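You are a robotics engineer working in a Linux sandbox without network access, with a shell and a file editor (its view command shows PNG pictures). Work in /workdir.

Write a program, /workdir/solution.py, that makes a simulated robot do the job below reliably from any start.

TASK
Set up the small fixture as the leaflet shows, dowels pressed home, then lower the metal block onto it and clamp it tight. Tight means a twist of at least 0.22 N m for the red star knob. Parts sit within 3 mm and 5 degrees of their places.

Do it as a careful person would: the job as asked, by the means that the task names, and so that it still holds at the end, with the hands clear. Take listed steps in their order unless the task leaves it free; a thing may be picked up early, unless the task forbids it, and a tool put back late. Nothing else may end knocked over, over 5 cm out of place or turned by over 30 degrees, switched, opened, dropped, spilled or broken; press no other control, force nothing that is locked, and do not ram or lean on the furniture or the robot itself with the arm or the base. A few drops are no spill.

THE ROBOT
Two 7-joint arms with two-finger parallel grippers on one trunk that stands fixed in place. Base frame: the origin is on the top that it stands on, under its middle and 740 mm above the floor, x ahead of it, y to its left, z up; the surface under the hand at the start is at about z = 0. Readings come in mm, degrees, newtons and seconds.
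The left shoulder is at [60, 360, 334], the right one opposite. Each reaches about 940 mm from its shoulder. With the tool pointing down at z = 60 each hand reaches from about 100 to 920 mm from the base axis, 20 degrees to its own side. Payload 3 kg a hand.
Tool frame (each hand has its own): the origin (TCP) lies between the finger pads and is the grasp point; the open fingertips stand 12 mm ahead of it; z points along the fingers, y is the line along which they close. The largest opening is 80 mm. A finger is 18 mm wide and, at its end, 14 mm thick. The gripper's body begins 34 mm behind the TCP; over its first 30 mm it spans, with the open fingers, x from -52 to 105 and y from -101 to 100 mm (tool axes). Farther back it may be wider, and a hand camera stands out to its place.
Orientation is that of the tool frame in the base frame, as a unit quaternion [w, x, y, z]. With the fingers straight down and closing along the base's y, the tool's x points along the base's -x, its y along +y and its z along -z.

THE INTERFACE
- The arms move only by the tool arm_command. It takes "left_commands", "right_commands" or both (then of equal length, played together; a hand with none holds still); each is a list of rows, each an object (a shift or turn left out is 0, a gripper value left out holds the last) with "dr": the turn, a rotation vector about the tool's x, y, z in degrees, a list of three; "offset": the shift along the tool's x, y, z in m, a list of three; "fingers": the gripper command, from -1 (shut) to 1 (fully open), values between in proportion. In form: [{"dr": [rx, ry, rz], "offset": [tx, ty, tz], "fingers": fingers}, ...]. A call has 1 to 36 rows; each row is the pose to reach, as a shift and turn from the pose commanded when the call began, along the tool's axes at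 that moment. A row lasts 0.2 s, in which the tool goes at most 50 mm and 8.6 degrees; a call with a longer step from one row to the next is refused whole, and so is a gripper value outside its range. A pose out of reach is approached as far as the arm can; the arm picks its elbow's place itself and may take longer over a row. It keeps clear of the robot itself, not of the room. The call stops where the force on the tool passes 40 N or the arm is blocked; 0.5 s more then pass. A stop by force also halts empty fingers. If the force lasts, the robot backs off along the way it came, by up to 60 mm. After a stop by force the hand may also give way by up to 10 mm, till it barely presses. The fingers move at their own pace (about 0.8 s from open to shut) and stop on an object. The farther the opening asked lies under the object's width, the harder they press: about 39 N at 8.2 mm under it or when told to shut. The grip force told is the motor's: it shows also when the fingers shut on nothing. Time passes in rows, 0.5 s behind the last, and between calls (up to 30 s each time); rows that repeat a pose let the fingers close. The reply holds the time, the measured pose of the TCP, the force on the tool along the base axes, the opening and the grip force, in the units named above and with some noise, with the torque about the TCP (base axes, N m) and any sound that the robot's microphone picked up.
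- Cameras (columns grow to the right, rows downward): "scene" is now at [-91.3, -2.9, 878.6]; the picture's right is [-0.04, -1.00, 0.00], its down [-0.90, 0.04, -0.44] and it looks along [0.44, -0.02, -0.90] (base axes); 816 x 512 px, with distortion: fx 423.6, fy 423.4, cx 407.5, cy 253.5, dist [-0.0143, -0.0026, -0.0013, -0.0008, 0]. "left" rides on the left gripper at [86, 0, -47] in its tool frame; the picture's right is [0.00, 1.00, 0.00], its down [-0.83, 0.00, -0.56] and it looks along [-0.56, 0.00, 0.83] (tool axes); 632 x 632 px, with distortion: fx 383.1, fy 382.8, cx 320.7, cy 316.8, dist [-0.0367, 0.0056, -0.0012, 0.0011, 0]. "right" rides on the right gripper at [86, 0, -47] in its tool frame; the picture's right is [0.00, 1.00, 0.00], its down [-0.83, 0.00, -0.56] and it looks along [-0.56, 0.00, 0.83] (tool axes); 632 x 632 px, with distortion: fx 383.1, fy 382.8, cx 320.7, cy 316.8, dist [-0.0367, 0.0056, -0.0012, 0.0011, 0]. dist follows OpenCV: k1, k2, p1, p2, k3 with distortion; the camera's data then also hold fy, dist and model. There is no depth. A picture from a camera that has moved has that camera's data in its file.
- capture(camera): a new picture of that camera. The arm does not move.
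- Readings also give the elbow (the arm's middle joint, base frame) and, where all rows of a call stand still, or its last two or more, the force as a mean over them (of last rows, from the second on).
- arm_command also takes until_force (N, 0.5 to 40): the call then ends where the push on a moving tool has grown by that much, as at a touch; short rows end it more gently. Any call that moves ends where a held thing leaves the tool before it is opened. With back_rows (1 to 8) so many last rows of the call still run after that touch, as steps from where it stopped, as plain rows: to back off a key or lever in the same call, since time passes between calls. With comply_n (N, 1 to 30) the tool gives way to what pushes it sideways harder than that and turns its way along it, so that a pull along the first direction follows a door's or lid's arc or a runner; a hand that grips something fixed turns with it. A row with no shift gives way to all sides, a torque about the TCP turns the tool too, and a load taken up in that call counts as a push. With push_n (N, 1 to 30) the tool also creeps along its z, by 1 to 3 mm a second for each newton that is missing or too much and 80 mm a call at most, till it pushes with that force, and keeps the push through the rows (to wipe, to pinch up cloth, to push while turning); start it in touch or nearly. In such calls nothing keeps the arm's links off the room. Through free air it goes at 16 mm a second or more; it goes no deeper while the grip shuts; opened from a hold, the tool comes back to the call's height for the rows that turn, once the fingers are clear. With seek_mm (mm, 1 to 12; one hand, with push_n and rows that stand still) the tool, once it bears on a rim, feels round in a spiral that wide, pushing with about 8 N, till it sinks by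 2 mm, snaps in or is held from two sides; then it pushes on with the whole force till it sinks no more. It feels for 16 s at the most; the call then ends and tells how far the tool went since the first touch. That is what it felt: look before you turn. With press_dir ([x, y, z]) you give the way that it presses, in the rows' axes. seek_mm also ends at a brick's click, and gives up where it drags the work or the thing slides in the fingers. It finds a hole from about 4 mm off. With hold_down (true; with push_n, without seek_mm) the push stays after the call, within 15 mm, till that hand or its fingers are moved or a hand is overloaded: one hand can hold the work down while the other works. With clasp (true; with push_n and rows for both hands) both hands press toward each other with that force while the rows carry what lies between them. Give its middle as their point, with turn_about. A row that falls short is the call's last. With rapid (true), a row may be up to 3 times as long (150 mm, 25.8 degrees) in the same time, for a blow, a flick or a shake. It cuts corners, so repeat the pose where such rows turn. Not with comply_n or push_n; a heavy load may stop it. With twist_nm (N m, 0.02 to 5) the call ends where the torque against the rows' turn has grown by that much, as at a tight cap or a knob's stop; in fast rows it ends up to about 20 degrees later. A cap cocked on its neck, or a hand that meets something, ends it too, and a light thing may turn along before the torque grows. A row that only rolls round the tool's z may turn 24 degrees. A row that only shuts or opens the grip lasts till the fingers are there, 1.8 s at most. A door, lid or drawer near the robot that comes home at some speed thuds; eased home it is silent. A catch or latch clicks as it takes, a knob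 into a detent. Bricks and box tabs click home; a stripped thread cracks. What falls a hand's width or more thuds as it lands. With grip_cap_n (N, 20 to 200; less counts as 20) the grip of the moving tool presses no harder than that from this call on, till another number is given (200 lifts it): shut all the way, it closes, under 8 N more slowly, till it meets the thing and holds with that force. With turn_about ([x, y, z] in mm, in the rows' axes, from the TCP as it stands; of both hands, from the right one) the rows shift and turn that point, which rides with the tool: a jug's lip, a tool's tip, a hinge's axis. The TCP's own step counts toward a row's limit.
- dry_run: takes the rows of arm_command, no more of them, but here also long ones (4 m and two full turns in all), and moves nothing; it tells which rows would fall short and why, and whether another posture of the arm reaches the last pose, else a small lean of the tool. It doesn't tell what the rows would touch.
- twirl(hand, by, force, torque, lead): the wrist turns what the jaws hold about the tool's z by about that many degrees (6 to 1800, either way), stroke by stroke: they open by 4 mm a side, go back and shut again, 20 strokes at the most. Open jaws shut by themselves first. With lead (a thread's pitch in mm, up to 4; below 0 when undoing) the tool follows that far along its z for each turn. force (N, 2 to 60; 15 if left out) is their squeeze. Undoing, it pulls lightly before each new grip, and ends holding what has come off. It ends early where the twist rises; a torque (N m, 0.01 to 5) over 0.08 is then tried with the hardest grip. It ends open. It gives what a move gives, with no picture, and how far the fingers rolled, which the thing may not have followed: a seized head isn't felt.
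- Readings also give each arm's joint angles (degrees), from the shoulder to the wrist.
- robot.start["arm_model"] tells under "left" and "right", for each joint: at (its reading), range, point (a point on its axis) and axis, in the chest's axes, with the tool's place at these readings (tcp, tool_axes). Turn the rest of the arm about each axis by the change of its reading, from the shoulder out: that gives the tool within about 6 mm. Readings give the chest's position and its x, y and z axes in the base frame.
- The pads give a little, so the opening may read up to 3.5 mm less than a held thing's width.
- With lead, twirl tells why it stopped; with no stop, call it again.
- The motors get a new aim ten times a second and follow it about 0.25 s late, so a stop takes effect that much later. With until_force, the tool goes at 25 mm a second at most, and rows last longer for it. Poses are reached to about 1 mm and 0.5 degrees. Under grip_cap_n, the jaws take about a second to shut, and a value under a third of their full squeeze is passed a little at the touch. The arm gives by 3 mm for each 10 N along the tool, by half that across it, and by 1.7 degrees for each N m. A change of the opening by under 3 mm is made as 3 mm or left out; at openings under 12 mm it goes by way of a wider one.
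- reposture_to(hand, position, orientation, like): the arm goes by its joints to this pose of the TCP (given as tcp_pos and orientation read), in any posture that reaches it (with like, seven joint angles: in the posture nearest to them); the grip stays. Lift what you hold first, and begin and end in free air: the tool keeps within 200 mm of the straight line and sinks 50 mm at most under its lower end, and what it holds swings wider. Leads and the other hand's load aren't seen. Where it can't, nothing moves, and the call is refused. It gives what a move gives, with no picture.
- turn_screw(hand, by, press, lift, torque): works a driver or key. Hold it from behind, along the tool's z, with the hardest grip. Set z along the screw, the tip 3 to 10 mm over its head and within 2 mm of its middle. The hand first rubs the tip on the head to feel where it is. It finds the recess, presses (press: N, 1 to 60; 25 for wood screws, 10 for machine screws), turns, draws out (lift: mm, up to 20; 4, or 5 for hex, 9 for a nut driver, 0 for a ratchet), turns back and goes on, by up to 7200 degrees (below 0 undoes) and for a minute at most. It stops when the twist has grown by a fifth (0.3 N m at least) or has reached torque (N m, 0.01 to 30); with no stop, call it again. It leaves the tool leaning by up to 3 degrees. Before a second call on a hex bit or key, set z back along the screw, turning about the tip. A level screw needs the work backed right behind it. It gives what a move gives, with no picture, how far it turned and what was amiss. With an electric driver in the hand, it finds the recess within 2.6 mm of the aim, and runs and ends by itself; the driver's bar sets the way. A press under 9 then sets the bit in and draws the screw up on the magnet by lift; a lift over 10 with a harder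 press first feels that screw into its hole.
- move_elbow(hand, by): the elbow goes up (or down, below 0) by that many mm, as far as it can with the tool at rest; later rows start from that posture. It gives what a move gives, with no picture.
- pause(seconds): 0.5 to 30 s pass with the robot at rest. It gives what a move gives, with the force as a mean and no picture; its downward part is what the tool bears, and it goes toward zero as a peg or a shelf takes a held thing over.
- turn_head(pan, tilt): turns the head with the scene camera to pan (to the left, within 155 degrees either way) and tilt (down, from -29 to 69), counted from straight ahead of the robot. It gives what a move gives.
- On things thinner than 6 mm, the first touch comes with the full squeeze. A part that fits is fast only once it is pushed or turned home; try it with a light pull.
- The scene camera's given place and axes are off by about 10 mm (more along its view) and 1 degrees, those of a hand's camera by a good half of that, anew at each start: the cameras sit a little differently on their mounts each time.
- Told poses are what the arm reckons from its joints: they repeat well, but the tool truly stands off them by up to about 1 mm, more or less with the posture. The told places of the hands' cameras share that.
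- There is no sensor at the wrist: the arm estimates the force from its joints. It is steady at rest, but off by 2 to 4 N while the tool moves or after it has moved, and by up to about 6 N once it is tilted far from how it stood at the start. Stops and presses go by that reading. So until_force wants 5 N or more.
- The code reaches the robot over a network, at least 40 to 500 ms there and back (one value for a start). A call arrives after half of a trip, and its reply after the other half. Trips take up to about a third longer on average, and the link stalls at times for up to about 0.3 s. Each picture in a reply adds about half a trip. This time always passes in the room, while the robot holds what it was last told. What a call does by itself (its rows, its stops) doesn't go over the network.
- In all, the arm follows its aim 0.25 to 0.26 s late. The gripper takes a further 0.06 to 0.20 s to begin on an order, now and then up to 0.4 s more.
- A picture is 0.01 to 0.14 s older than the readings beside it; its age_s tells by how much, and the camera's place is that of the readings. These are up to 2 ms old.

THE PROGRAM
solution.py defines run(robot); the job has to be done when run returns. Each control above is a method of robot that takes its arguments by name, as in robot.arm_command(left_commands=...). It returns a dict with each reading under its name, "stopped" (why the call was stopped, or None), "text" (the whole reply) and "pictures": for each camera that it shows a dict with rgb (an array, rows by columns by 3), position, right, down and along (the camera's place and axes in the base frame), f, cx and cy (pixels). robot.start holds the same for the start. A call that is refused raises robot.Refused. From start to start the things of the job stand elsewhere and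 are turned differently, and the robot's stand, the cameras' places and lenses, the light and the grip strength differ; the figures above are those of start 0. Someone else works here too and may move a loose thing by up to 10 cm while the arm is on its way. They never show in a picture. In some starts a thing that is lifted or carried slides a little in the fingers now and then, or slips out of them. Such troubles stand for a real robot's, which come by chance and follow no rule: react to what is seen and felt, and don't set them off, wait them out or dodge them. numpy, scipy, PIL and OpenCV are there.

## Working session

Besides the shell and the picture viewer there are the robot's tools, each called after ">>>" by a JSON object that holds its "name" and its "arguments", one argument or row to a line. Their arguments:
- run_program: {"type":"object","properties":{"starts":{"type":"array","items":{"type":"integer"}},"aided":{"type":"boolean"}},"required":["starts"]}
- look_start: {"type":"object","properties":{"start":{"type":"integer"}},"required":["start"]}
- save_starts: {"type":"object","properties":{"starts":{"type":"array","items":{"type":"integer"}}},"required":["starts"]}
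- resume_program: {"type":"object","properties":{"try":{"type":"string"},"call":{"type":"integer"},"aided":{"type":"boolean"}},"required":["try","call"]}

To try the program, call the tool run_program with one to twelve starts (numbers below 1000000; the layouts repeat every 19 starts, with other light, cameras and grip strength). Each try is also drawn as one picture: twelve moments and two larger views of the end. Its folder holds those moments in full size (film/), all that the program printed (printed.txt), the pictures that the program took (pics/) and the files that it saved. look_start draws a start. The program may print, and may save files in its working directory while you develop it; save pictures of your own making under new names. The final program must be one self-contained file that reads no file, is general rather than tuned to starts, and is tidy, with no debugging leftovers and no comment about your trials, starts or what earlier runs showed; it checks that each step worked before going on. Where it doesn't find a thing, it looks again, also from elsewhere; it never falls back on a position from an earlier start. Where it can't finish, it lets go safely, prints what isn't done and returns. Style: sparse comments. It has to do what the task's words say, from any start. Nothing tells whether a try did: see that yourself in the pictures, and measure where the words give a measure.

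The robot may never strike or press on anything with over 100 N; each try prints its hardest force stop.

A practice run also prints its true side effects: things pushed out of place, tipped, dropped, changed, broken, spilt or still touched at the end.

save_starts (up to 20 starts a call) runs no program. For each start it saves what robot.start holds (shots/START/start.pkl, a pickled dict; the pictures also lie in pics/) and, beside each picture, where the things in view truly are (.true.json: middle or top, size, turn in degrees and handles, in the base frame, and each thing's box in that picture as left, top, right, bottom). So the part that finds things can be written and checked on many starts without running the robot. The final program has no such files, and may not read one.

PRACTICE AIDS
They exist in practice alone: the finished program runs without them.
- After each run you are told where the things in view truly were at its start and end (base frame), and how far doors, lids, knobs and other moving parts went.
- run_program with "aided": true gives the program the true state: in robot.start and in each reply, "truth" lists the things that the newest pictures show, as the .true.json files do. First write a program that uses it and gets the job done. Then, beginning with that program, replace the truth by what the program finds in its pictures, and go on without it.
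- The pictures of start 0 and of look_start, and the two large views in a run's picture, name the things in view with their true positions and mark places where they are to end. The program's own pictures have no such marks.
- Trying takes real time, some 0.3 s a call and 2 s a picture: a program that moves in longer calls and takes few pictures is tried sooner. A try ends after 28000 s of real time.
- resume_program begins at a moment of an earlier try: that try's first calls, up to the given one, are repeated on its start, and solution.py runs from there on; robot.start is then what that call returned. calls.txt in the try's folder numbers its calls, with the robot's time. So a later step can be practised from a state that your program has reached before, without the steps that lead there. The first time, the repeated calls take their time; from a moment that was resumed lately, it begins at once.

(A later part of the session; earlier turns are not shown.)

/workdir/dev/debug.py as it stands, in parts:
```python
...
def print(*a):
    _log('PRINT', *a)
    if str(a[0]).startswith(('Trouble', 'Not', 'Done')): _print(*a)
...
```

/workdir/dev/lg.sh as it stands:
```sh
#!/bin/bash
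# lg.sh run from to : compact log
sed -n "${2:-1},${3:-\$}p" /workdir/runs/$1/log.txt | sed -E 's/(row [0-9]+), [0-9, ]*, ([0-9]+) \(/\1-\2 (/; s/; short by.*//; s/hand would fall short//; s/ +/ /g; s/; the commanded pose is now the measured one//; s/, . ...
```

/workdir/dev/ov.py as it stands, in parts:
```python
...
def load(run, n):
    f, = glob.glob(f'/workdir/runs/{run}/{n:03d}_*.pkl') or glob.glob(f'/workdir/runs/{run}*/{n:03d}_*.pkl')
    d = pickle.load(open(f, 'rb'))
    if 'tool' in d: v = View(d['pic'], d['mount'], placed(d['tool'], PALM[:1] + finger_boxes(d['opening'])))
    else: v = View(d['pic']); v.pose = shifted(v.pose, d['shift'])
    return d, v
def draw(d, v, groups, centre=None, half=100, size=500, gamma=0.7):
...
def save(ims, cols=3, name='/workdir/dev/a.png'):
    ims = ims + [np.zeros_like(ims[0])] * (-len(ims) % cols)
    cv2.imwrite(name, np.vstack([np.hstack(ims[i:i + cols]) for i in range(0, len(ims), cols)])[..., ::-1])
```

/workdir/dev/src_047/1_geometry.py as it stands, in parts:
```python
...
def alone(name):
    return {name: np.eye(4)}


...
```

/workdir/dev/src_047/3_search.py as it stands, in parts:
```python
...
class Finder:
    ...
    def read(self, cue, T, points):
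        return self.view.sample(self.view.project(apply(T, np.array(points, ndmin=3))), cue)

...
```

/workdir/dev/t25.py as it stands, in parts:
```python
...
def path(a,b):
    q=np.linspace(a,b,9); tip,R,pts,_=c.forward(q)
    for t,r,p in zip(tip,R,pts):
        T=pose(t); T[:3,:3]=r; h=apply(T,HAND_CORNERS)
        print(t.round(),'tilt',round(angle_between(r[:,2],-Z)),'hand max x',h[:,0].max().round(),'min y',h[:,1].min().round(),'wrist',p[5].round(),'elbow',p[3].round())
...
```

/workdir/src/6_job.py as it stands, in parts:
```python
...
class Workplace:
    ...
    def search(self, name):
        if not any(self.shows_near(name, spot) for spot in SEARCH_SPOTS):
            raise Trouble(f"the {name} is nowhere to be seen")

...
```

View /workdir/runs/048_start120/film.png

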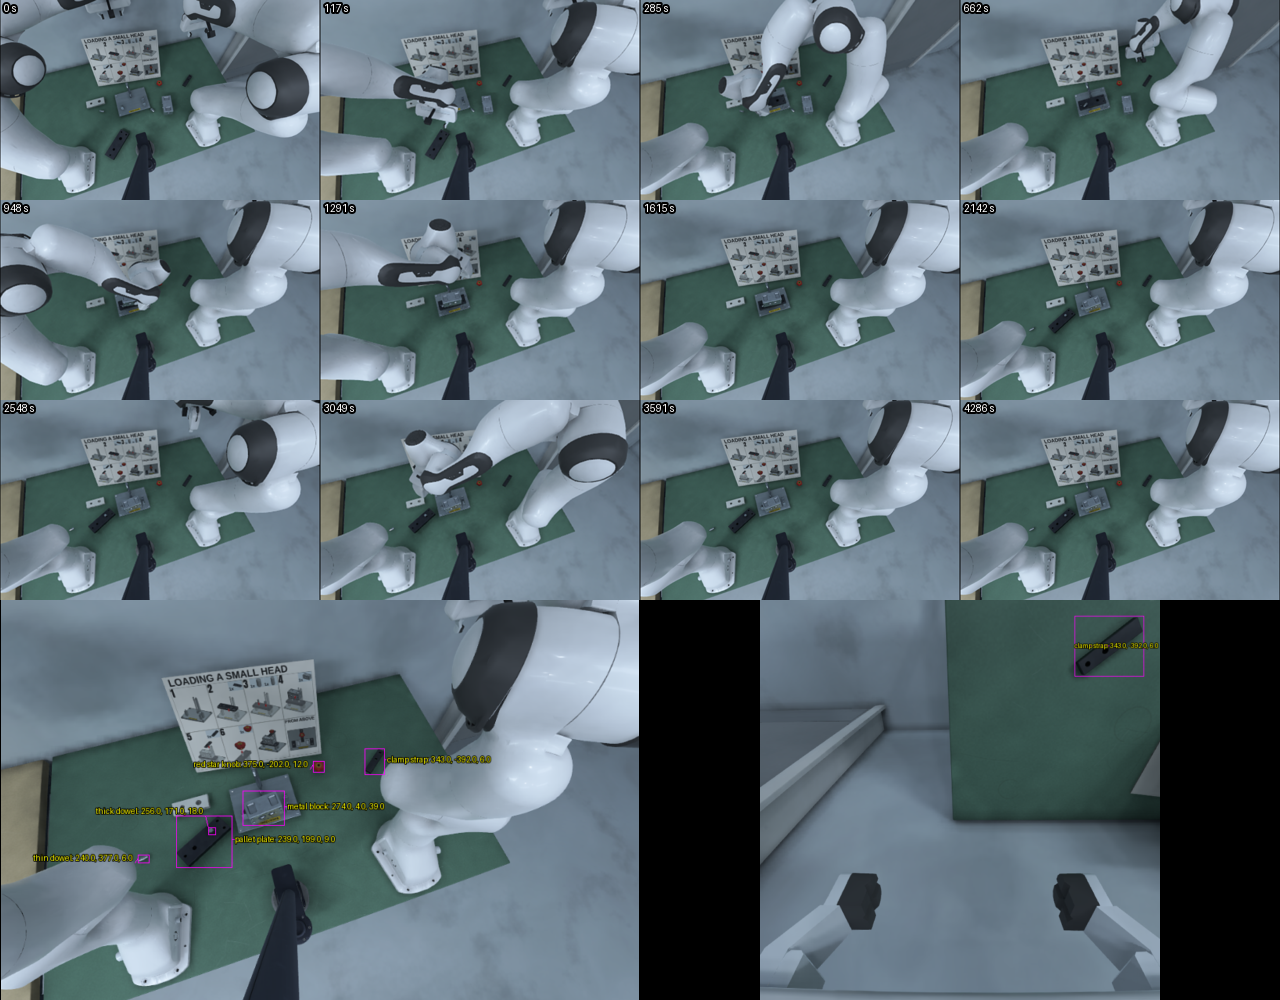

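```bash
cd /workdir && W=210 dev/lg.sh 048_start120 133 235
```

```text
> mount thin
> bring thin
> inspect thin
#126 t293 r [ 462.7 -512.5 348.5] f [-0.2 0. -1.1] o 66.0 q [-24 -18 5 134 -2 69 -38] 
#127 t295 r [ 428.3 -617.2 400.4] f [-0.5 -0.5 -1.8] o 66.0 q [-31 -20 -3 130 -1 70 -34] 
pic 020 scene #128 ([298.0, 193.0, 6.0], -25.0, 90)
= []
#131 t306 l [330.5 177.7 132. ] f [0.2 0. 0.5] o 80.0 q [ 0 2 33 149 1 60 3] 
pic 021 left #132 ([298.0, 193.0, 6.0], -25.0, 90)
<[298. 193.8 6. ] y62.2>
#134 t315 l [429.2 617.4 400.4] f [ 0.3 -0.4 0.2] o 80.0 q [-30 -20 -4 129 -2 70 -34] 
dry_run: right : row 29-34 (row 29: the arm would meet the other arm
> pick right thin <[298. 193.8 6. ] y62.2>
#139 t322 r [ 428.5 -617. 400.4] f [-0.7 -0.5 -1.5] o 27.9 q [-31 -20 -3 130 -1 70 -34] 
#141 t332 r [ 405.6 -103.1 217.4] f [ 1.4 -1. -0.9] o 27.9 q [ 19 -8 14 146 19 48 -122] 
#142 t338 r [301.7 201.5 67.2] f [ 1. 0.2 -0.9] o 27.9 q [ 46 47 25 91 -17 69 -166] 
pic 022 right #143 ([298.0, 193.0, 6.0], -25.0, 90)
fit thin [-1.4 -0.8 0. ] [ 0.1 0. -0. ] q 0.60 at [296.7 193.1 6. ]
#144 t341 r [299.6 199.5 38. ] f [ 0.3 0.4 -0.5] o 27.9 q [ 46 50 24 91 -18 66 -165] {'until_force': 10} 
#145 t343 r [300.9 200.1 21.4] f [-0.8 0.5 -0.6] o 27.9 q [ 46 52 24 90 -19 65 -165] {'until_force': 10} 
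#146 t344 r [299.5 200.4 16. ] f [-0.9 0.6 -0.6] o 27.9 q [ 47 52 24 90 -20 64 -164] {'until_force': 10} 
pic 023 right #147 ([298.0, 193.0, 6.0], -25.0, 90)
fit thin [-0.9 -1.4 0.1] [ 0.3 0. -0. ] q 0.58 at [295.8 191.6 6.1]
#148 t347 r [299.6 200.4 16.1] f [-0.6 0.8 -0.5] o 10.7 q [ 47 52 24 90 -20 64 -164] 
#149 t349 r [299.6 200.1 40.9] f [-1. 1.4 -1.2] o 10.7 q [ 46 50 25 91 -19 66 -164] 
grip [-3.5 0. 12.3] [ 92.9 -0. -37.1]
= (right, <[ 0. 33. 74.5] y-45.0>)
> lower right <[ 0. 33. 74.5] y-45.0>
#151 t356 r [268.2 39.8 115.8] f [-2.6 -1.8 1.1] o 10.7 q [ 95 32 -14 120 -43 83 -27] 
> watch right
pic 024 right #152 ([275.0, 33.0, 109.0], 126.0, 0)
> find_grip right View
= True
fit fixture+plate [-0.6 0.2 -0.2] [-0.1 -0.2 -0.1] q 0.99 at [273.5 -0.1 -0.2]
= <[273.5 -0.1 -0.2] y-0.0>
grip [-6.9 0.5 10. ] [100. 0. -2.5]
#153 t361 r [266.3 41.3 101.2] f [-4.3 -2.5 2.4] o 10.7 q [100 47 -15 109 -45 99 -25] {'until_force': 12} 
#154 t362 r [267.6 40.2 94.2] f [-3.4 -3.1 1.6] o 10.7 q [100 48 -16 109 -45 98 -25] {'until_force': 12} 
#155 t364 r [266.7 40.6 92.2] f [-3.1 -3.4 2.2] o 10.7 q [100 48 -16 109 -44 98 -25] {'until_force': 12} 
#156 t367 r [266. 41.4 84.8] f [-3.6 -3.3 5.1] o 10.7 q [100 49 -15 109 -44 97 -24] {'until_force': 8} stopped in row 9 (right hand): TOUCH
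= <[ 0. 33. 77.9] y-45.0>
> let_go right
#157 t368 r [265.9 41.4 84.8] f [-3.3 -3.6 3.3] o 20.5 q [100 49 -15 109 -44 97 -24] 
#158 t370 r [265.7 41.4 129.8] f [-4.6 -3.3 2.2] o 20.5 q [101 42 -16 112 -46 100 -26] 
> confirm right thin <[ 0. 33. 77.9] y-45.0>
> measure right thin <[ 0. 33. 77.9] y-45.0>
pic 025 right #159 ([265.0, 40.0, 74.0], 35.0, 90)
fit fixture+plate [-0.5 0.2 -0.4] [-0.1 -0. -0.2] q 0.99 at [273.7 -0. -0.3]
fit thin [-0.5 0.8 -2.3] [-0.1 -0.1 -0. ] q 0.19 at [273.3 33.9 75.2]
fit thin [-0.1 0.4 -0.7] [-0. -0. -0.] q 0.19 at [273.6 33.4 73.8]
fit thin [-1.2 1.1 -2.6] [ 0.4 -0.1 0. ] q 0.12 at [272.6 34.2 77.9]
PRINT measure None
dry_run: right : row 5-12 (row 5: the arm would meet the other arm
#162 t381 r [ 471.8 -484.6 347.5] f [-0.3 0.5 -1.6] o 20.5 q [ 50 -21 -54 127 -28 86 -26] 
#163 t384 r [ 428.6 -618. 400.9] f [-0.6 -0.9 -1.1] o 20.5 q [ 33 -38 -55 127 -31 79 -9] 
#164 t386 move_e r [ 428.6 -617. 400.8] f [ 0. -1. -0.7] o 20.5 q [ -9 -21 -22 129 -9 71 -28] {'by': 400} right hand out of reach, approached as far as the arm can: row 1
#165 t387 repost r [ 428.7 -617.6 399.9] f [ 0. -1.3 -0.5] o 20.5 q [-21 -20 -12 129 -5 71 -31] 
#166 t389 repost r [ 428.4 -618.5 400. ] f [-0.3 -1.5 -0.6] o 20.5 q [-33 -20 -2 129 -1 70 -34] 
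#168 t391 r [ 428.5 -618.1 400.3] f [-0.1 -1.4 -0.6] o 80.0 q [-33 -20 -2 129 -1 70 -34] 
#170 t400 r [315.7 -14.4 244.6] f [ 0. -0.9 0.5] o 80.0 q [ 12 -12 44 141 -2 56 -49] 
#171 t402 r [273.4 34.9 208.2] f [-0.3 -0.7 0.3] o 80.0 q [ 15 -3 50 139 -13 52 -46] 
pic 026 right #172 ([265.0, 40.0, 74.0], 35.0, 90)
> measure right thin <[ 0. 33. 77.9] y-45.0>
pic 027 right #173 ([265.0, 40.0, 74.0], 35.0, 90)
fit fixture+plate [0. 0.1 0.1] [-0. 0. -0.1] q 1.00 at [274.1 -0.1 0.2]
fit thin [-0.7 -2.4 -2.9] [ 0.1 0.1 -0. ] q 0.40 at [273.5 30.5 75.2]
fit thin [-0.7 -2.2 -1.5] [ 0.2 0.1 -0. ] q 0.53 at [273.5 30.7 73.6]
fit thin [-0.7 -1.8 -1.3] [ 0.2 0. -0. ] q 0.40 at [273.5 31.1 79.8]
PRINT measure [-0.7 -2.2 -4.5]
> press thin
#175 t406 r [273.4 34.8 208.1] f [-0.4 -0.6 0.1] o 0.0 q [ 15 -3 50 139 -13 52 -46] 
#177 t408 r [274.9 32.9 119.2] f [-0.2 -0.9 -1.2] o 0.0 q [ 16 10 43 147 -16 26 -48] 
#178 t411 r [273.9 32.6 107.1] f [ 0.2 -0.5 -1.4] o 0.0 q [ 17 12 41 147 -19 25 -45] 
#179 t413 r [274.2 32.8 99.8] f [ 0.4 -0.4 -0.4] o 0.0 q [ 18 14 40 146 -22 25 -43] 
#180 t415 r [274.1 32.9 98. ] f [ 0.1 -0.5 -0.4] o 0.0 q [ 19 14 39 146 -22 24 -43] 
#181 t416 r [274.1 32.8 97.1] f [-0.2 -0.8 -0.5] o 0.0 q [ 17 15 41 146 -24 25 -42] 
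#182 t418 r [274.4 32.9 95.4] f [ 0.1 -0.4 -0.4] o 0.0 q [ 17 15 40 146 -24 24 -41] 
#183 t420 r [274.5 32.6 94.4] f [ 0.1 -0.7 -0.6] o 0.0 q [ 17 15 40 146 -24 24 -41] 
#184 t422 r [274.3 32.7 93.1] f [ 0. -0.3 -0.8] o 0.0 q [ 18 15 40 146 -25 24 -41] 
#185 t423 r [274.2 32.8 92.1] f [-0.3 -0.1 -0.4] o 0.0 q [ 18 16 40 146 -25 24 -41] 
#186 t425 r [274.4 32.8 91.9] f [ 0.2 -0.9 2.2] o 0.0 q [ 18 16 40 146 -25 24 -41] 
#187 t427 r [274.7 33. 91.9] f [-0.1 -2.3 5.6] o 0.0 q [ 18 16 40 146 -25 24 -41] 
#188 t428 r [274.9 33.1 92.1] f [-1.3 -1.7 11.5] o 0.0 q [ 18 16 40 146 -25 24 -41] 
#189 t430 r [274.7 33. 92.1] f [ 0.3 -4. 14.6] o 0.0 q [ 18 16 39 146 -25 24 -41] 
#190 t432 r [275.2 33.3 92.1] f [-1.1 -3. 17.9] o 0.0 q [ 18 16 40 146 -25 24 -41] 
#191 t433 r [274.8 33. 92. ] f [-0.8 -4.1 20.5] o 0.0 q [ 18 16 40 146 -25 24 -41] 
#192 t435 r [275.1 33.2 92. ] f [-1.8 -2.9 23.4] o 0.0 q [ 18 16 40 146 -25 24 -41] 
#193 t437 r [273.6 30.7 123.2] f [-0.5 -0.1 -0.7] o 0.0 q [ 13 9 46 147 -15 27 -48] 
> mount thick
> bring thick
> inspect thick
#195 t447 r [ 461.7 -513.5 353.8] f [-0.4 0.1 -0.9] o 0.0 q [-32 -22 10 138 4 64 -48] 
#196 t450 r [ 428.9 -619. 400.2] f [-0.2 -0.8 -0.6] o 0.0 q [-40 -19 4 129 1 70 -37] 
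pic 028 scene #197 ([210.0, -104.0, 8.0], 30.0, 90)
= []
#200 t461 l [314.9 12.7 203. ] f [1.4 0.6 0.1] o 80.0 q [ 8 0 40 138 20 60 35] 
#201 t464 l [ 244.2 -108.5 134.1] f [-0.3 0.6 -0.3] o 80.0 q [ 18 25 44 126 12 51 52] 
pic 029 left #202 ([210.0, -104.0, 8.0], 30.0, 90)
<[ 210.1 -102.2 8. ] y25.0>
#204 t473 l [467.8 495.1 357.2] f [ 0.9 -1.6 0.5] o 80.0 q [-24 -18 6 133 0 71 -19] 
#205 t476 l [427.5 617.7 400.3] f [-0.5 -1. 0.3] o 80.0 q [-30 -20 -5 130 -2 70 -34] 
```

```bash
cd /workdir && W=200 dev/lg.sh 048_start120 608 624;  echo ....; W=200 dev/lg.sh 048_start120 726 860 | grep -v "^fit\|dry_run" | cut -c1-170 | head -110
```

```text
#503 t1374 l [276.3 -14.3 123.6] f [ 1.1 1.3 -0.6] o 72.0 q [ 23 25 44 126 -30 74 -3] {'until_force': 10} 
#504 t1375 l [275.4 -14.6 117.7] f [1.6 1.1 0.4] o 72.0 q [ 24 26 43 125 -31 74 -2] {'until_force': 10} 
pic 073 left #505 ([275.0, -3.0, 103.0], -90.0, 7)
fit whole block [ 0.1 -0.3 0. ] [-0. 0. -0.] q 0.85 at [275.8 -3.7 103.5]
#506 t1378 l [275. -14.6 117.6] f [1.5 1.8 1. ] o 56.0 q [ 24 26 43 125 -31 74 -2] 
#507 t1380 l [275.4 -14.6 142.6] f [ 0.2 1. -8.2] o 56.0 q [ 22 22 44 126 -28 76 -4] 
grip [ 1. 0. 18.] [ 46.8 0. -88.4]
> put_down left <[244.6 192.1 45. ] y-60.0>
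#509 t1385 l [243.8 192.2 71.2] f [ 0.2 1.1 -7.5] o 56.0 q [ 4 2 40 164 -13 42 -3] 
pic 074 left #510 ([239.0, 200.0, 55.0], -60.0, 0)
> find_grip left View
= True
#511 t1392 l [243.2 192.5 45.3] f [ 0.7 0.7 -7. ] o 56.0 q [ 5 10 36 163 -23 38 4] {'until_force': 8} stopped in row 17 (left hand): TOUCH
> let_go left
#512 t1393 l [243.5 192.4 45. ] f [ 1.4 0.3 -0.1] o 66.0 q [ 5 10 36 163 -24 38 5] 
#513 t1395 l [243.6 192.1 89.6] f [ 1.2 0.4 -1.3] o 66.0 q [ 5 -4 42 165 -6 45 -8] 
= True
....
> mount block
> set_right block
> locate block
#587 t1613 r [ 429.1 -618. 400.1] f [ 0.7 0.4 -1.3] o 80.0 q [-37 -19 2 129 1 70 -36] 
#588 t1614 r [ 429.4 -617.6 400. ] f [ 1.1 0.3 -1.5] o 80.0 q [-37 -20 2 129 1 70 -35] 
pic 088 scene #589 ([276.0, -3.0, 103.0], -91.0, 7)
= []
> hunt block [ 649. -586.8 29. ] list
#592 t1621 r [ 584.2 -586.8 210.9] f [ 1. -0.8 -0.6] o 80.0 q [-30 13 7 121 -2 46 -22] 
pic 089 right #593 ([276.0, -3.0, 103.0], -91.0, 7)
#596 t1625 r [ 543.6 -587.1 271. ] f [ 1.4 -1.3 -2.3] o 80.0 q [-31 2 6 126 0 52 -25] 
pic 090 right #597 ([276.0, -3.0, 103.0], -91.0, 7)
#600 t1631 r [ 554.1 -752.9 208.5] f [ 0.4 -2.3 -0.4] o 80.0 q [ -52 26 8 102 23 61 -117] 
pic 091 right #601 ([276.0, -3.0, 103.0], -91.0, 7)
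PRINT best False <[ 659. -619.2 52. ] y-160.9> [ 0. -100. 0.] q 0.08
PRINT best True None False q 0.00
= (<[ 659. -619.2 52. ] y-160.9>, 0.078397212543554)
> hunt block [238.6 200.6 29.2] list
#603 t1665 r [ 428.7 -617.8 399.3] f [ 0.9 -1.1 0. ] o 80.0 q [-47 -20 11 129 4 70 -38] 
#605 t1667 l [429. 617.8 400. ] f [-0.1 -0.2 -1.7] o 80.0 q [-35 -19 0 129 0 71 -35] 
#607 t1675 l [263.9 180.4 219.1] f [1.3 1. 0.2] o 80.0 q [ 0 -26 42 155 14 77 -13] 
pic 092 left #608 ([276.0, -3.0, 103.0], -91.0, 7)
#610 t1684 l [428.6 618.5 399.2] f [ 0. 0.4 -1.1] o 80.0 q [-35 -20 0 129 0 70 -35] 
#613 t1693 r [298.9 3.3 251.7] f [ 0.8 -0.4 -1.7] o 80.0 q [ 3 -21 54 145 22 50 -58] 
#614 t1695 r [270.9 144.9 212. ] f [-0.6 -0.6 -1.1] o 80.0 q [ 6 18 62 126 -22 47 -37] 
pic 093 right #615 ([276.0, -3.0, 103.0], -91.0, 7)
#617 t1704 r [ 470.3 -484.8 370.3] f [ 0.8 -0.4 -0.5] o 80.0 q [-40 -24 21 136 9 67 -49] 
#618 t1707 r [ 429.4 -618.7 400.3] f [ 0.8 -0.6 -0.6] o 80.0 q [-51 -20 14 129 5 70 -40] 
#619 t1709 repost r [ 428.7 -618.4 399.5] f [ 1. -1.1 -0.1] o 80.0 q [-35 -19 0 129 0 70 -35] 
#622 t1717 l [244.9 168.5 221.7] f [ 1.4 1.5 -0.7] o 80.0 q [ 12 -32 44 159 6 72 -37] 
pic 094 left #623 ([276.0, -3.0, 103.0], -91.0, 7)
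PRINT best False <[243.9 200.2 29. ] y-148.6> [ 0. -0. -100.] q 0.03
PRINT best True None False q 0.00
= (<[243.9 200.2 29. ] y-148.6>, 0.027722772277227723)
> hunt block [284. -6.6 70. ] list
#626 t1750 l [223.9 -28.4 252.3] f [ 0.7 0.1 -1.2] o 80.0 q [ -2 -39 67 146 42 60 55] 
pic 095 left #627 ([276.0, -3.0, 103.0], -91.0, 7)
#629 t1753 move_e l [223.7 -28.8 252.3] f [ 1.1 1. -0.5] o 80.0 q [ 27 -20 41 148 17 49 74] {'by': 400} left hand out of reach, approached as far as the arm can: row 1
#631 t1760 l [291.9 -40.6 252.4] f [ 1.4 0.5 -1.4] o 80.0 q [ 39 -9 21 141 4 48 -72] 
#632 t1764 l [332.8 -48. 252.3] f [ 0.2 0.7 -0.5] o 80.0 q [ 42 -4 14 136 1 48 -164] 
pic 096 left #633 ([276.0, -3.0, 103.0], -91.0, 7)
#635 t1773 l [488.6 411.7 356.9] f [ 0.1 -0.1 0.3] o 80.0 q [ 0 -22 -6 138 -2 64 -77] 
#636 t1777 l [428.8 617.4 400.7] f [ 1. 0.5 -1.5] o 80.0 q [-20 -20 -13 129 -5 71 -31] 
#639 t1785 r [ 429.9 -139.6 306.3] f [ 0.5 -1.4 -0.2] o 80.0 q [ 13 -19 17 142 7 56 -123] 
#640 t1790 r [334.6 35. 252.6] f [ 1.6 -1.2 -0.6] o 80.0 q [ 32 -6 24 137 3 48 -167] 
pic 097 right #641 ([276.0, -3.0, 103.0], -91.0, 7)
PRINT best False <[274.8 -3.2 103.6] y-0.5> [ 0.1 12.7 99.2] q 0.81
= (<[274.8 -3.2 103.6] y-0.5>, 0.8141968063185021)
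= <[274.8 -3.2 103.6] y-0.5>
> carry_off block takewhile
#643 t1814 r [ 486.7 -417. 358.6] f [ 0.7 -0.8 -1.8] o 80.0 q [-14 -22 6 137 2 64 -81] 
#644 t1818 r [ 428.8 -618.1 398.6] f [ 2. 0.2 -1.1] o 80.0 q [-33 -19 -2 129 -1 70 -34] 
> pick left block <[274.8 -3.2 103.6] y-0.5>
#649 t1831 l [428.9 617.2 400.7] f [ 0.5 0.4 -1.2] o 72.0 q [-20 -20 -13 129 -5 71 -31] 
#651 t1839 l [308.5 8.8 197.7] f [ 1.4 1.7 -1.3] o 72.0 q [ 26 10 34 127 -18 76 -12] 
#652 t1841 l [274.9 -14.6 168.3] f [ 0.6 1.7 -1.5] o 72.0 q [ 31 16 36 126 -23 76 -9] 
pic 098 left #653 ([276.0, -3.0, 103.0], -91.0, 7)
#654 t1844 l [276.1 -14. 139.4] f [ 1.3 0.6 -0.5] o 72.0 q [ 30 20 37 126 -26 74 -7] {'until_force': 10} 
#655 t1846 l [276.3 -14.4 124. ] f [ 0.8 0.8 -0.8] o 72.0 q [ 30 22 36 126 -27 73 -6] {'until_force': 10} 
#656 t1848 l [276. -14.4 117.5] f [ 1.3 0.5 -0.2] o 72.0 q [ 30 23 36 126 -28 72 -5] {'until_force': 10} 
pic 099 left #657 ([276.0, -3.0, 103.0], -91.0, 7)
#658 t1850 l [275.8 -14.3 117.8] f [ 0.7 0.4 -0.2] o 55.9 q [ 30 23 36 126 -28 72 -5] 
#659 t1852 l [276. -14.5 143. ] f [ 0.8 1. -12.3] o 56.0 q [ 30 20 37 126 -25 74 -7] 
grip [ 0.8 0. 18. ] [ 46.1 0. -88.7]
> put_down left <[244.6 192.1 45. ] y-60.0>
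#661 t1858 l [245.6 192.2 70.2] f [ 0.3 1.6 -7.1] o 56.0 q [ 15 2 30 164 -13 42 -4] 
pic 100 left #662 ([241.0, 200.0, 54.0], -60.0, 0)
> find_grip left View
= True
#663 t1863 l [244.1 192.1 63.3] f [ 1.2 1.5 -8.3] o 56.0 q [ 15 4 29 164 -14 40 -2] {'until_force': 8} stopped in row 6 (left hand): TOUCH
> let_go left
#664 t1864 l [244.3 192. 63.2] f [ 0.5 1.3 -1.5] o 66.0 q [ 15 4 29 164 -15 40 -2] 
#665 t1866 l [244.4 192.3 108. ] f [ 1.6 1.2 -1.8] o 66.0 q [ 17 -8 30 165 -4 49 -11] 
= True
> locate block
#667 t1875 l [427.6 618. 401.4] f [ 0.7 0.4 -3.1] o 66.0 q [-20 -20 -14 129 -5 71 -30] 
#668 t1877 repost l [429. 617.3 399.9] f [ 0.2 -0.2 -0.7] o 66.0 q [-34 -19 0 129 0 70 -34] 
pic 101 scene #669 ([240.0, 200.0, 47.0], -60.0, 0)
= []
> hunt block [240.6 200.2 47.7] list
#671 t1880 l [428.7 617.6 400. ] f [-0.1 1. -1.7] o 80.0 q [-34 -20 -1 129 0 70 -35] 
#673 t1888 l [264.9 179.2 240.5] f [ 0.7 0.4 -1.1] o 80.0 q [ 2 -28 39 153 14 80 -13] 
pic 102 left #674 ([240.0, 200.0, 47.0], -60.0, 0)
#676 t1896 l [428.9 618.3 400.3] f [ 0.6 -0.8 -0.9] o 80.0 q [-33 -19 -2 129 -1 70 -34] 
#679 t1906 r [301.1 3.8 267.2] f [ 1.2 -1.2 -1.6] o 80.0 q [ 16 -18 40 144 15 51 -53] 
#680 t1908 r [273.9 144.3 230.8] f [ 2.2 -0.3 -1. ] o 80.0 q [ 21 11 47 125 -10 48 -46] 
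pic 103 right #681 ([240.0, 200.0, 47.0], -60.0, 0)
#683 t1918 r [ 470.9 -485.7 369. ] f [ 1.4 -0.1 -1.9] o 80.0 q [-23 -22 5 136 3 66 -43] 
#684 t1920 r [ 428.9 -618.8 401. ] f [ 1.6 -0.2 -1.6] o 80.0 q [-32 -20 -2 129 -1 70 -35] 
#687 t1929 l [245.7 168.5 239.8] f [ 1.3 0.8 -1.1] o 80.0 q [ 13 -34 42 158 6 75 -37] 
pic 104 left #688 ([240.0, 200.0, 47.0], -60.0, 0)
PRINT best False <[239.5 199.5 48.1] y-150.2> [ -0.3 0.9 100. ] q 0.74
= (<[239.5 199.5 48.1] y-150.2>, 0.7427122940430925)
= <[239.5 199.5 48.1] y-150.2>
> carry_off block takewhile
#690 t1950 l [430.7 618.4 398.4] f [-0.1 0.1 -1.2] o 80.0 q [-35 -19 0 129 0 70 -35] 
> pick right block <[239.5 199.5 48.1] y-150.2>
#693 t1954 r [ 428.9 -618.6 401. ] f [ 2. -0.1 -1.7] o 72.0 q [-32 -20 -2 129 -1 70 -34] 
#695 t1963 r [314.2 -17.1 199.5] f [ 1.1 -1.9 -0.4] o 72.0 q [ 13 -11 41 150 11 38 -39] 
#696 t1967 r [239.8 199. 98.3] f [ 0.7 -0.7 -0.5] o 72.0 q [ 34 34 38 117 -33 40 -26] 
pic 105 right #697 ([240.0, 200.0, 47.0], -60.0, 0)
#698 t1970 r [239. 200.6 69.5] f [ 1.3 -0.4 -1.4] o 72.0 q [ 37 38 35 117 -36 37 -23] {'until_force': 10} 
#699 t1972 r [239.3 201.3 53. ] f [ 0.9 -0.1 -0.7] o 72.0 q [ 37 40 34 116 -38 35 -23] {'until_force': 10} 
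#700 t1973 r [239.4 200.9 47.7] f [ 0.8 -0.1 -1.2] o 72.0 q [ 38 40 33 116 -38 35 -23] {'until_force': 10} 
pic 106 right #701 ([240.0, 200.0, 47.0], -60.0, 0)
#702 t1976 r [238.8 200.1 46.9] f [ 1.3 0. -2.9] o 56.0 q [ 38 40 33 116 -38 35 -22] 
#703 t1979 r [238.8 201. 72.8] f [ 0.4 -1.5 -8.3] o 56.0 q [ 37 37 36 116 -36 38 -24] 
grip [-0.3 0. -0.9] [ -0.5 0. -100. ]
> put_down right <[320. 360. 29.] y90.0>
#705 t1984 r [319.5 359.6 54.6] f [ 1.8 -0.3 -8.3] o 56.0 q [ 54 64 26 65 -28 56 -8] 
```

```bash
cd /workdir && python3 - <<'E'
import re,os,collections,numpy as np
rows=[];meas=[]
for run in sorted(os.listdir('runs')):
    p=f'runs/{run}/log.txt'
    if not os.path.exists(p) or int(run[:3])<31: continue
    L=open(p).read().split('\n')
    for i,l in enumerate(L):
        m=re.search(r'> press (\w+)',l)
        if m:
            zs=[];snap=False
            for k in L[i+1:]:
                if '> mount' in k or 'PRINT' in k or '> recover' in k: break
                a=re.search(r'arm_co \w \[(.*?)\] f \[(.*?)\]',k)
                if a: zs.append((float(a[1].split()[2]),float(a[2].split()[2])))
                snap|='snap' in k
            low=[z for z in zs if z[0]<110]
            if len(low)<3: continue
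            rest=low[0][1]
            touch=next((z for z,f in low if f-rest>3),None)
            rows.append((round(min(z for z,f in low)-94,1),round(low[-1][0]-94,1),touch and round(touch-94,1),snap,round(max(f for z,f in low)-rest),m[1],run))
        m=re.search(r'> confirm \w+ (thin|thick)',l)
        if m:
            qs=[];out=[]
            for k in L[i+1:i+45]:
                if '> press' in k or 'Trouble' in k: break
                a=re.search(r'fit th\w+ .* q (\S+) at \[(.*?)\]',k)
                if a: qs.append(float(a[1]))
                if 'PRINT measure' in k: out.append((max(qs),k.split('measure')[1].strip())); qs=[]
            meas.append((out[-1][0] if out else 0,out,m[1],run))
print(len(rows)); a=np.array([r[1] for r in rows]); print('final',np.percentile(a,[0,1,5,25,50,75,95,99,100]))
t=np.array([r[2] for r in rows if r[2] is not None]); print('touch',np.percentile(t,[0,1,5,25,50,75,95,99,100]))
for r in sorted(rows)[:6]: print(r)
print('no snap'); [print(r) for r in rows if not r[3]]
print('low touch'); [print(r) for r in sorted(rows,key=lambda r:r[2] or -9)[:6]]
print(np.percentile([m[0] for m in meas],[0,1,5,25,50,75,95]))
for m in sorted(meas,key=lambda m:m[0])[:10]: print(m)
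print('two looks'); [print(m) for m in meas if len(m[1])>1]
E
grep -h "snap" runs/048_start119/log.txt | head -2; cd dev; cat > t62.py <<'E'
from ov import *
ims=[]
for n,h in ((23,120),(24,120),(25,120),(27,80)):
    d,v=load('048_start120',n)
    c=np.array([273.5,33,78.]) if n>24 else np.array([275,33,109.]) if n==24 else np.array([298,193,6.])
    g=[(alone('thin'),d['tool']@d['grip'],(255,0,0))] if n==24 else []
    ims.append(draw(d,v,g,c,h))
save(ims,2)
E
python3 t62.py
```

```text
154
final [-2.    -0.6   -0.3    0.     0.1    0.3    0.935  1.347  1.6  ]
touch [-2.1    5.553  6.465  7.2    7.7    8.3    9.2    9.4    9.6  ]
(-2.1, -2.0, -2.1, False, 25, 'thin', '048_start120')
(-0.6, -0.6, 7.5, True, 26, 'thick', '045_start89')
(-0.6, -0.6, 8.5, True, 29, 'thin', '048_start111')
(-0.5, -0.5, 5.6, True, 27, 'thick', '040_start82')
(-0.5, -0.5, 8.4, True, 27, 'thick', '040_start79')
(-0.4, -0.4, 7.3, True, 27, 'thin', '045_start89')
no snap
(1.6, 1.6, 7.2, False, 25, 'thin', '040_start77')
(1.3, 1.3, 9.4, False, 26, 'thick', '040_start77')
(-2.1, -2.0, -2.1, False, 25, 'thin', '048_start120')
low touch
(-2.1, -2.0, -2.1, False, 25, 'thin', '048_start120')
(0.0, 0.0, 5.5, True, 26, 'thin', '047_start102')
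(-0.5, -0.5, 5.6, True, 27, 'thick', '040_start82')
(-0.1, -0.1, 5.9, True, 28, 'thin', '034_start63')
(1.2, 1.2, 5.9, True, 25, 'thin', '038_start69')
(0.0, 0.0, 5.9, True, 26, 'thick', '047_start96')
[0.   0.   0.   0.   0.67 0.83 0.93]
(0, [], 'thin', '031_start38')
(0, [], 'thick', '031_start38')
(0, [], 'thin', '031_start41')
(0, [], 'thick', '031_start41')
(0, [], 'thin', '031_start42')
(0, [], 'thick', '031_start42')
(0, [], 'thin', '031_start43')
(0, [], 'thick', '031_start43')
(0, [], 'thin', '031_start45')
(0, [], 'thick', '031_start45')
two looks
(0.87, [(0.63, '[ 0.1 -0.1 -7.1]'), (0.87, '[ 0.7  1.6 -0. ]')], 'thick', '040_start82')
(0.53, [(0.19, 'None'), (0.53, '[-0.7 -2.2 -4.5]')], 'thin', '048_start120')
   #161 t306 arm_co l [325.3 -67.8  95.2] f [-0.2  0.1 20.1] o 0.0 q [   7   27   48  134  -38   33 -155]  heard: snap
   #219 t416 arm_co l [ 326.1 -134.5   94.1] f [-2.5 -1.2 21.5] o 0.0 q [ 26  30  35 123 -31  35 -37]  heard: snap
```

View /workdir/dev/a.png

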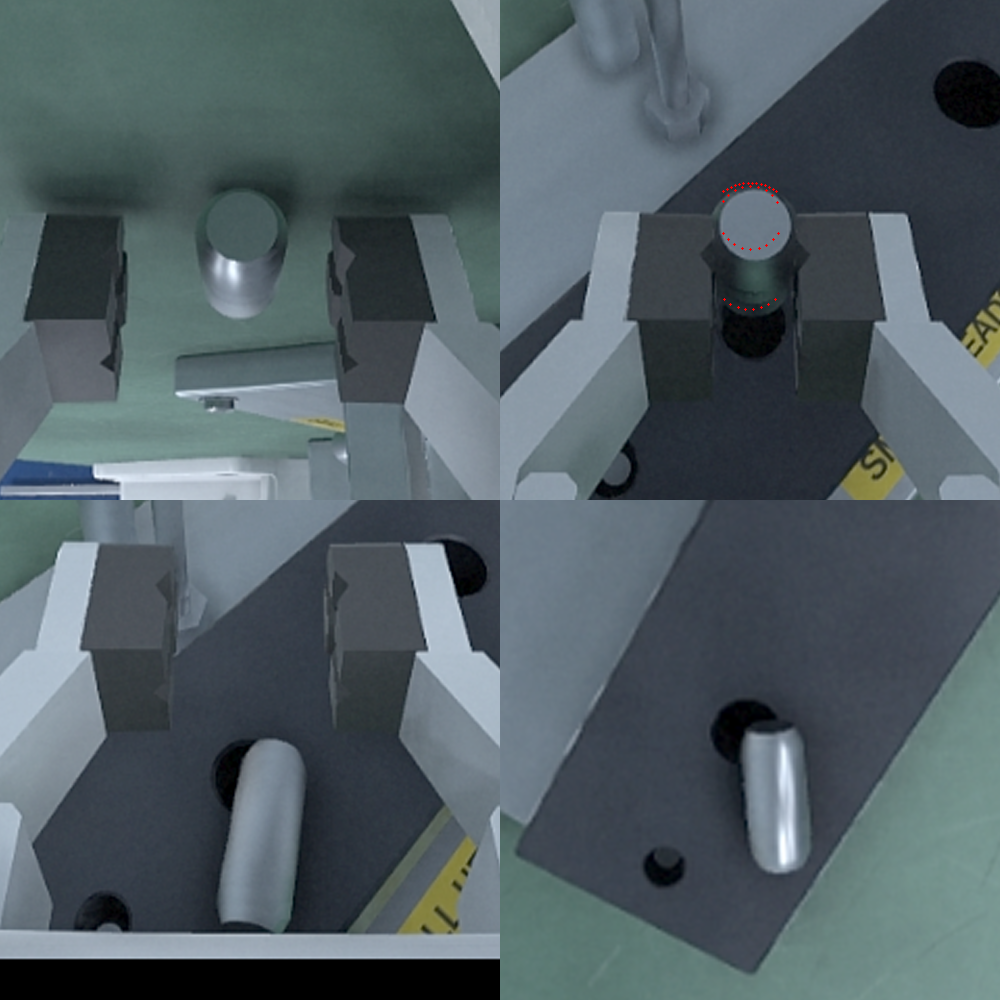

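```bash
cd /workdir && for r in 040_start77 038_start69 048_start119; do echo == $r; grep -n "calibrate" -A0 runs/$r/log.txt | head -0; grep -E "^ +\[ ?[0-9.-]+ .*\] \[" runs/$r/log.txt | head -2;  awk '/> press/{on=1} /> mount/{on=0} on' runs/$r/log.txt | grep -vE "repost|dry_run" | sed -E 's/ q \[[^]]*\]//; s/ +/ /g' | cut -c1-110; done; grep -iE "thin|thick" runs/040_start77/*.txt | grep -v "^runs/040_start77/log" | head
```

```text
== 040_start77
  [324.3 -49.6   0.2   0.    0.   -0.6] [-1.2 -0.1  7.9  0.5 -0.2  0.7]
  [325.8 -50.3  -0.1   0.    0.1   0.3] [-3.5 -3.5 -3.8 -0.3  0.6 -0.9]
 > press thin
 #116 t222 move_e r [327.7 -7.1 134. ] f [-1.2 0.5 -1. ] o 19.9 {'by': 400} right hand out of reach, approache
 #118 t228 arm_co r [ 490. -349.9 296.1] f [1. 3.4 0.3] o 19.9 
 #119 t234 arm_co r [ 429.8 -618.1 399.6] f [-0.3 1.3 -0.1] o 19.9 
 #121 t236 arm_co l [428.2 618.6 398.6] f [2.5 0.9 0.5] o 0.0 
 #123 t242 arm_co l [456.9 196.6 241.1] f [2.4 2.7 1.4] o 0.0 
 #124 t248 arm_co l [325.9 -16.8 119.8] f [2.7 1.4 1.9] o 0.0 
 #125 t250 arm_co l [324.5 -17.2 107.8] f [ 2.6 -0.8 0.9] o 0.0 
 #126 t252 arm_co l [324.9 -16.4 101.2] f [1.4 2. 7.7] o 0.0 
 #127 t253 arm_co l [324.5 -16. 101. ] f [1.8 1.5 8.9] o 0.0 
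 #128 t255 arm_co l [324.8 -16.5 100. ] f [ 1.1 1.5 11.6] o 0.0 
 #129 t256 arm_co l [324.7 -16.4 99.9] f [ 0.8 1.5 14.3] o 0.0 
 #130 t258 arm_co l [324.8 -16.4 99.8] f [ 0.2 1.1 15.7] o 0.0 
 #131 t259 arm_co l [324.5 -16.2 99.7] f [ 0.9 1. 18.9] o 0.0 
 #132 t260 arm_co l [324.6 -16.1 99. ] f [ 0. 0.1 20. ] o 0.0 
 #133 t262 arm_co l [324.6 -16.4 98.9] f [-0.2 2.3 24. ] o 0.0 
 #134 t263 arm_co l [324.4 -16. 96.6] f [-1.1 0. 19.3] o 0.0 
 #135 t265 arm_co l [324.4 -15.8 95.6] f [ 1.4 0.8 20.5] o 0.0 
 #136 t266 arm_co l [324.3 -15.8 95.6] f [ 1. 1.6 23.1] o 0.0 
 #137 t268 arm_co l [324.3 -15.8 95.6] f [-0.4 0.2 25.5] o 0.0 
 #138 t270 arm_co l [322.4 -13.7 125.6] f [ 0.6 0.1 -0.3] o 0.0 
 > press thick
 #250 t501 arm_co l [326.4 -90.8 134.7] f [ 1.1 1.7 -2.9] o 0.0 
 #252 t507 arm_co l [326.8 -83.7 118.5] f [2.3 0.8 0.9] o 0.0 
 #253 t509 arm_co l [323.5 -82.3 107.7] f [2.7 1.1 1.2] o 0.0 
 #254 t511 arm_co l [324.8 -83.8 103.4] f [ 1.9 2.6 10.6] o 0.0 
 #255 t513 arm_co l [324.4 -83. 100.7] f [1.4 1.7 8.5] o 0.0 
 #256 t514 arm_co l [324.5 -83.5 100.6] f [ 1.1 3.5 11.8] o 0.0 
 #257 t516 arm_co l [324.1 -82.9 100.2] f [ 1.1 2.1 13.2] o 0.0 
 #258 t517 arm_co l [324.3 -82.9 99.8] f [ 1. 2.1 15.1] o 0.0 
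 #259 t518 arm_co l [324.3 -82.9 99.4] f [ 0.7 2.9 17.1] o 0.0 
 #260 t520 arm_co l [324.3 -83. 99.4] f [ 0.5 3.2 18. ] o 0.0 
 #261 t521 arm_co l [323.8 -83. 99. ] f [ 1.4 2.9 20. ] o 0.0 
 #262 t523 arm_co l [323.8 -83. 99. ] f [ 1.2 3.5 22.3] o 0.0 
 #263 t524 arm_co l [323.8 -82.7 96.1] f [ 1.9 2.7 19. ] o 0.0 
 #264 t525 arm_co l [323.5 -82.6 95.4] f [ 2.1 2.6 19.3] o 0.0 
 #265 t527 arm_co l [323.5 -82.6 95.4] f [ 1.4 3.6 22.5] o 0.0 
 #266 t528 arm_co l [323.6 -82.6 95.3] f [ 0. 3. 27.3] o 0.0 
 #267 t530 arm_co l [321.9 -80.4 124.4] f [ 1.3 1.5 -0.1] o 0.0 
== 038_start69
  [ 274.1 -100.3    0.1    0.     0.1    1.5] [-0.  -0.1 -9.3  0.5  0.6 -1.6]
  [ 275.5 -100.1    0.2    0.     0.    -0.2] [  1.9  -1.1 -11.8  -0.2   0.3   0.3]
 > press thin
 #223 t482 arm_co l [277. -56.4 126.6] f [-4. -1.9 -1.1] o 0.0 
 #224 t484 move_e l [276.7 -56.6 126.6] f [-2.8 -1.9 -0.8] o 0.0 {'by': 400} left hand out of reach, approache
 #226 t491 arm_co l [276.8 -66.6 119. ] f [-0.1 1. -1. ] o 0.0 
 #227 t493 arm_co l [272.7 -67.7 107.1] f [ 0.3 -1.1 -0.8] o 0.0 
 #228 t496 arm_co l [273.8 -67.7 99.9] f [ 0.2 -0.3 2.7] o 0.0 
 #229 t497 arm_co l [273.8 -67.8 99.9] f [0.2 0.9 5.9] o 0.0 
 #230 t498 arm_co l [273.8 -67.7 99.9] f [-0.3 -1.1 8.1] o 0.0 
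 #231 t500 arm_co l [273.8 -67.7 99.9] f [-0.3 -0.6 10.6] o 0.0 
 #232 t501 arm_co l [273.8 -67.7 99.8] f [-0.3 0. 13.1] o 0.0 
 #233 t503 arm_co l [273.9 -67.8 99.7] f [-0.3 0.5 15.6] o 0.0 
 #234 t504 arm_co l [273.7 -67.7 99.2] f [ 0. 2.3 19.3] o 0.0 
 #235 t506 arm_co l [273.4 -67.6 97.9] f [ 1.8 -1.1 17.9] o 0.0 
 #236 t507 arm_co l [273.7 -67.7 96.3] f [ 0.3 1.3 15.8] o 0.0 heard: snap
 #237 t509 arm_co l [273.6 -67.2 95.2] f [ 2.3 -1.7 16.6] o 0.0 
 #238 t510 arm_co l [273.8 -67.2 95.2] f [ 0.6 -1.2 19.2] o 0.0 
 #239 t511 arm_co l [273.8 -67.2 95.2] f [ 0.3 -0.1 22.1] o 0.0 
 #240 t513 arm_co l [273.8 -67.3 95.2] f [ 0.2 0.6 24.6] o 0.0 
 #241 t515 arm_co l [274. -66. 124.9] f [-0.3 -0.2 -1. ] o 0.0 
 > press thick
 #333 t714 arm_co r [ 429.3 -618.5 399.2] f [-0.5 0.4 -0.7] o 24.8 
 #338 t725 arm_co l [334.3 29.4 198.7] f [-0.2 -0.4 0.9] o 0.0 
 #339 t728 arm_co l [ 275.4 -132.7 120.3] f [-0.9 0. -0.3] o 0.0 
 #340 t730 arm_co l [ 274.8 -133.5 107.6] f [ 0.1 -1. -0.4] o 0.0 
 #341 t733 arm_co l [ 276. -134.2 100.8] f [ 0.7 -1.3 6.2] o 0.0 
 #342 t734 arm_co l [ 276. -134.2 100.8] f [ 0.6 -1.4 6.2] o 0.0 
 #343 t736 arm_co l [ 276. -134.4 100. ] f [ 0.1 -0.4 7.1] o 0.0 
 #344 t737 arm_co l [ 276.2 -134.6 99.5] f [-1.9 -0.2 9.7] o 0.0 
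 #345 t738 arm_co l [ 276.2 -134.5 99.3] f [-0.6 -0.1 10.6] o 0.0 
 #346 t740 arm_co l [ 276.2 -134.5 99. ] f [-0.6 0.8 13.6] o 0.0 
 #347 t741 arm_co l [ 276.1 -134.9 98.3] f [-1.7 2.3 15. ] o 0.0 
 #348 t743 arm_co l [ 276.1 -134.7 98. ] f [-2.1 0.6 17.3] o 0.0 
 #349 t744 arm_co l [ 276. -134.4 97.7] f [ 0. 1.1 18.6] o 0.0 
 #350 t746 arm_co l [ 275.8 -134.6 95.3] f [ 1.2 0.4 15.6] o 0.0 
 #351 t747 arm_co l [ 275.9 -134.3 94.1] f [ 1. -0.7 15.5] o 0.0 heard: snap
 #352 t749 arm_co l [ 275.9 -134.3 94.1] f [ 0.7 0.3 18.6] o 0.0 
 #353 t750 arm_co l [ 275.9 -134.3 94.1] f [ 0.3 1.5 21.4] o 0.0 
 #354 t752 arm_co l [ 276. -134.3 94.1] f [ 0. 2.5 24. ] o 0.0 
 #355 t753 arm_co l [ 274.6 -131.6 122.7] f [-0.3 -0.6 -0.1] o 0.0 
== 048_start119
  [ 325.5 -100.8    0.1   -0.     0.1   -0. ] [ -0.2  -1.3 -11.    0.8  -0.1   0.1]
  [ 322.8 -100.2   -0.4   -0.1    0.1    0.3] [ 4.8  3.3 -2.3  0.5  0.2 -0.2]
 > press thin
 #146 t278 arm_co l [328.1 -57. 133.5] f [-2.4 0. 0. ] o 0.0 
 #147 t281 move_e l [328.3 -57.2 133.9] f [-3.1 -1.4 0.6] o 0.0 {'by': 400} left hand out of reach, approached
 #149 t288 arm_co l [322.6 -66.3 117.7] f [-1.3 -0.3 2. ] o 0.0 
 #150 t290 arm_co l [325.3 -67.8 107. ] f [-0.7 0.1 1. ] o 0.0 
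 #151 t292 arm_co l [325.8 -68.8 103.1] f [-1. 1.2 9.8] o 0.0 
 #152 t293 arm_co l [326. -68.6 101. ] f [-1.7 0.6 7.5] o 0.0 
 #153 t295 arm_co l [326. -68.7 101. ] f [-2.4 0.9 10.6] o 0.0 
 #154 t296 arm_co l [325.6 -68.3 100.3] f [-1.7 1.2 11.5] o 0.0 
 #155 t298 arm_co l [325.6 -68.3 100.2] f [-2.8 1.6 13.3] o 0.0 
 #156 t299 arm_co l [325.5 -68.2 99.8] f [-3.5 2.1 15.8] o 0.0 
 #157 t301 arm_co l [325.4 -68.4 99.9] f [-2.2 2.5 18.2] o 0.0 
 #158 t302 arm_co l [325.4 -68.5 98.8] f [-2.1 3.2 19.7] o 0.0 
 #159 t303 arm_co l [325.4 -68.4 98.7] f [-2.4 1.6 23.2] o 0.0 
 #160 t305 arm_co l [325.6 -68.2 96.4] f [-2.5 0.8 18.8] o 0.0 
 #161 t306 arm_co l [325.3 -67.8 95.2] f [-0.2 0.1 20.1] o 0.0 heard: snap
 #162 t308 arm_co l [325.4 -67.9 95.2] f [-2.5 1.2 23.5] o 0.0 
 #163 t309 arm_co l [325.2 -68. 95.1] f [-0.8 1.7 25.9] o 0.0 
 #164 t311 arm_co l [323.4 -66.3 125.1] f [ 0.8 0.1 -0.7] o 0.0 
 > press thick
 #201 t383 arm_co r [ 429. -618.5 399.9] f [-1.6 -1.2 -0.8] o 24.6 
 #204 t392 arm_co l [342.7 5.6 180.3] f [-0.1 -1.7 -0.5] o 0.0 
 #205 t394 arm_co l [ 323.5 -133.4 119.1] f [-1.9 -1.2 1.9] o 0.0 
 #206 t396 arm_co l [ 326.2 -133. 107.5] f [-1.3 -2.8 0.7] o 0.0 
 #207 t399 arm_co l [ 325.9 -134.6 103.1] f [-0.5 -1.5 8.7] o 0.0 
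 #208 t400 arm_co l [ 326.1 -134.3 100.8] f [-1.5 -3. 6.9] o 0.0 
 #209 t402 arm_co l [ 326. -134.6 100.7] f [-2. -2.1 9.5] o 0.0 
 #210 t403 arm_co l [ 325.9 -134.7 100.4] f [-0.2 -1.6 11.1] o 0.0 
 #211 t404 arm_co l [ 326.1 -134.9 100.3] f [-2.3 -0.3 14.5] o 0.0 
 #212 t406 arm_co l [ 325.9 -134.6 99.9] f [-1.3 -2.1 15.5] o 0.0 
 #213 t407 arm_co l [ 325.7 -134.6 99.7] f [-1.4 -1.6 18.7] o 0.0 
 #214 t409 arm_co l [ 325.9 -134.6 98.8] f [-1.4 -1.5 19.3] o 0.0 
 #215 t410 arm_co l [ 325.9 -134.6 98.8] f [-1.9 -0.8 21.2] o 0.0 
 #216 t412 arm_co l [ 325.9 -134.7 98.8] f [-2.1 -0.1 23.6] o 0.0 
 #217 t413 arm_co l [ 325.9 -134.7 98.6] f [-2.7 -0.9 27.6] o 0.0 
 #218 t414 arm_co l [ 325.9 -134.4 96.1] f [-2.5 -2.8 22.8] o 0.0 
 #219 t416 arm_co l [ 326.1 -134.5 94.1] f [-2.5 -1.2 21.5] o 0.0 heard: snap
 #220 t417 arm_co l [ 326.1 -134.4 94.1] f [-2.3 -3. 22.7] o 0.0 
 #221 t419 arm_co l [ 326.1 -134.4 94.1] f [-0.9 -1.8 27.3] o 0.0 
 #222 t421 arm_co l [ 324.5 -131.9 122.4] f [-2. -2. 0.4] o 0.0 
runs/040_start77/printed.txt:Trouble: the thick is no longer where it was
```

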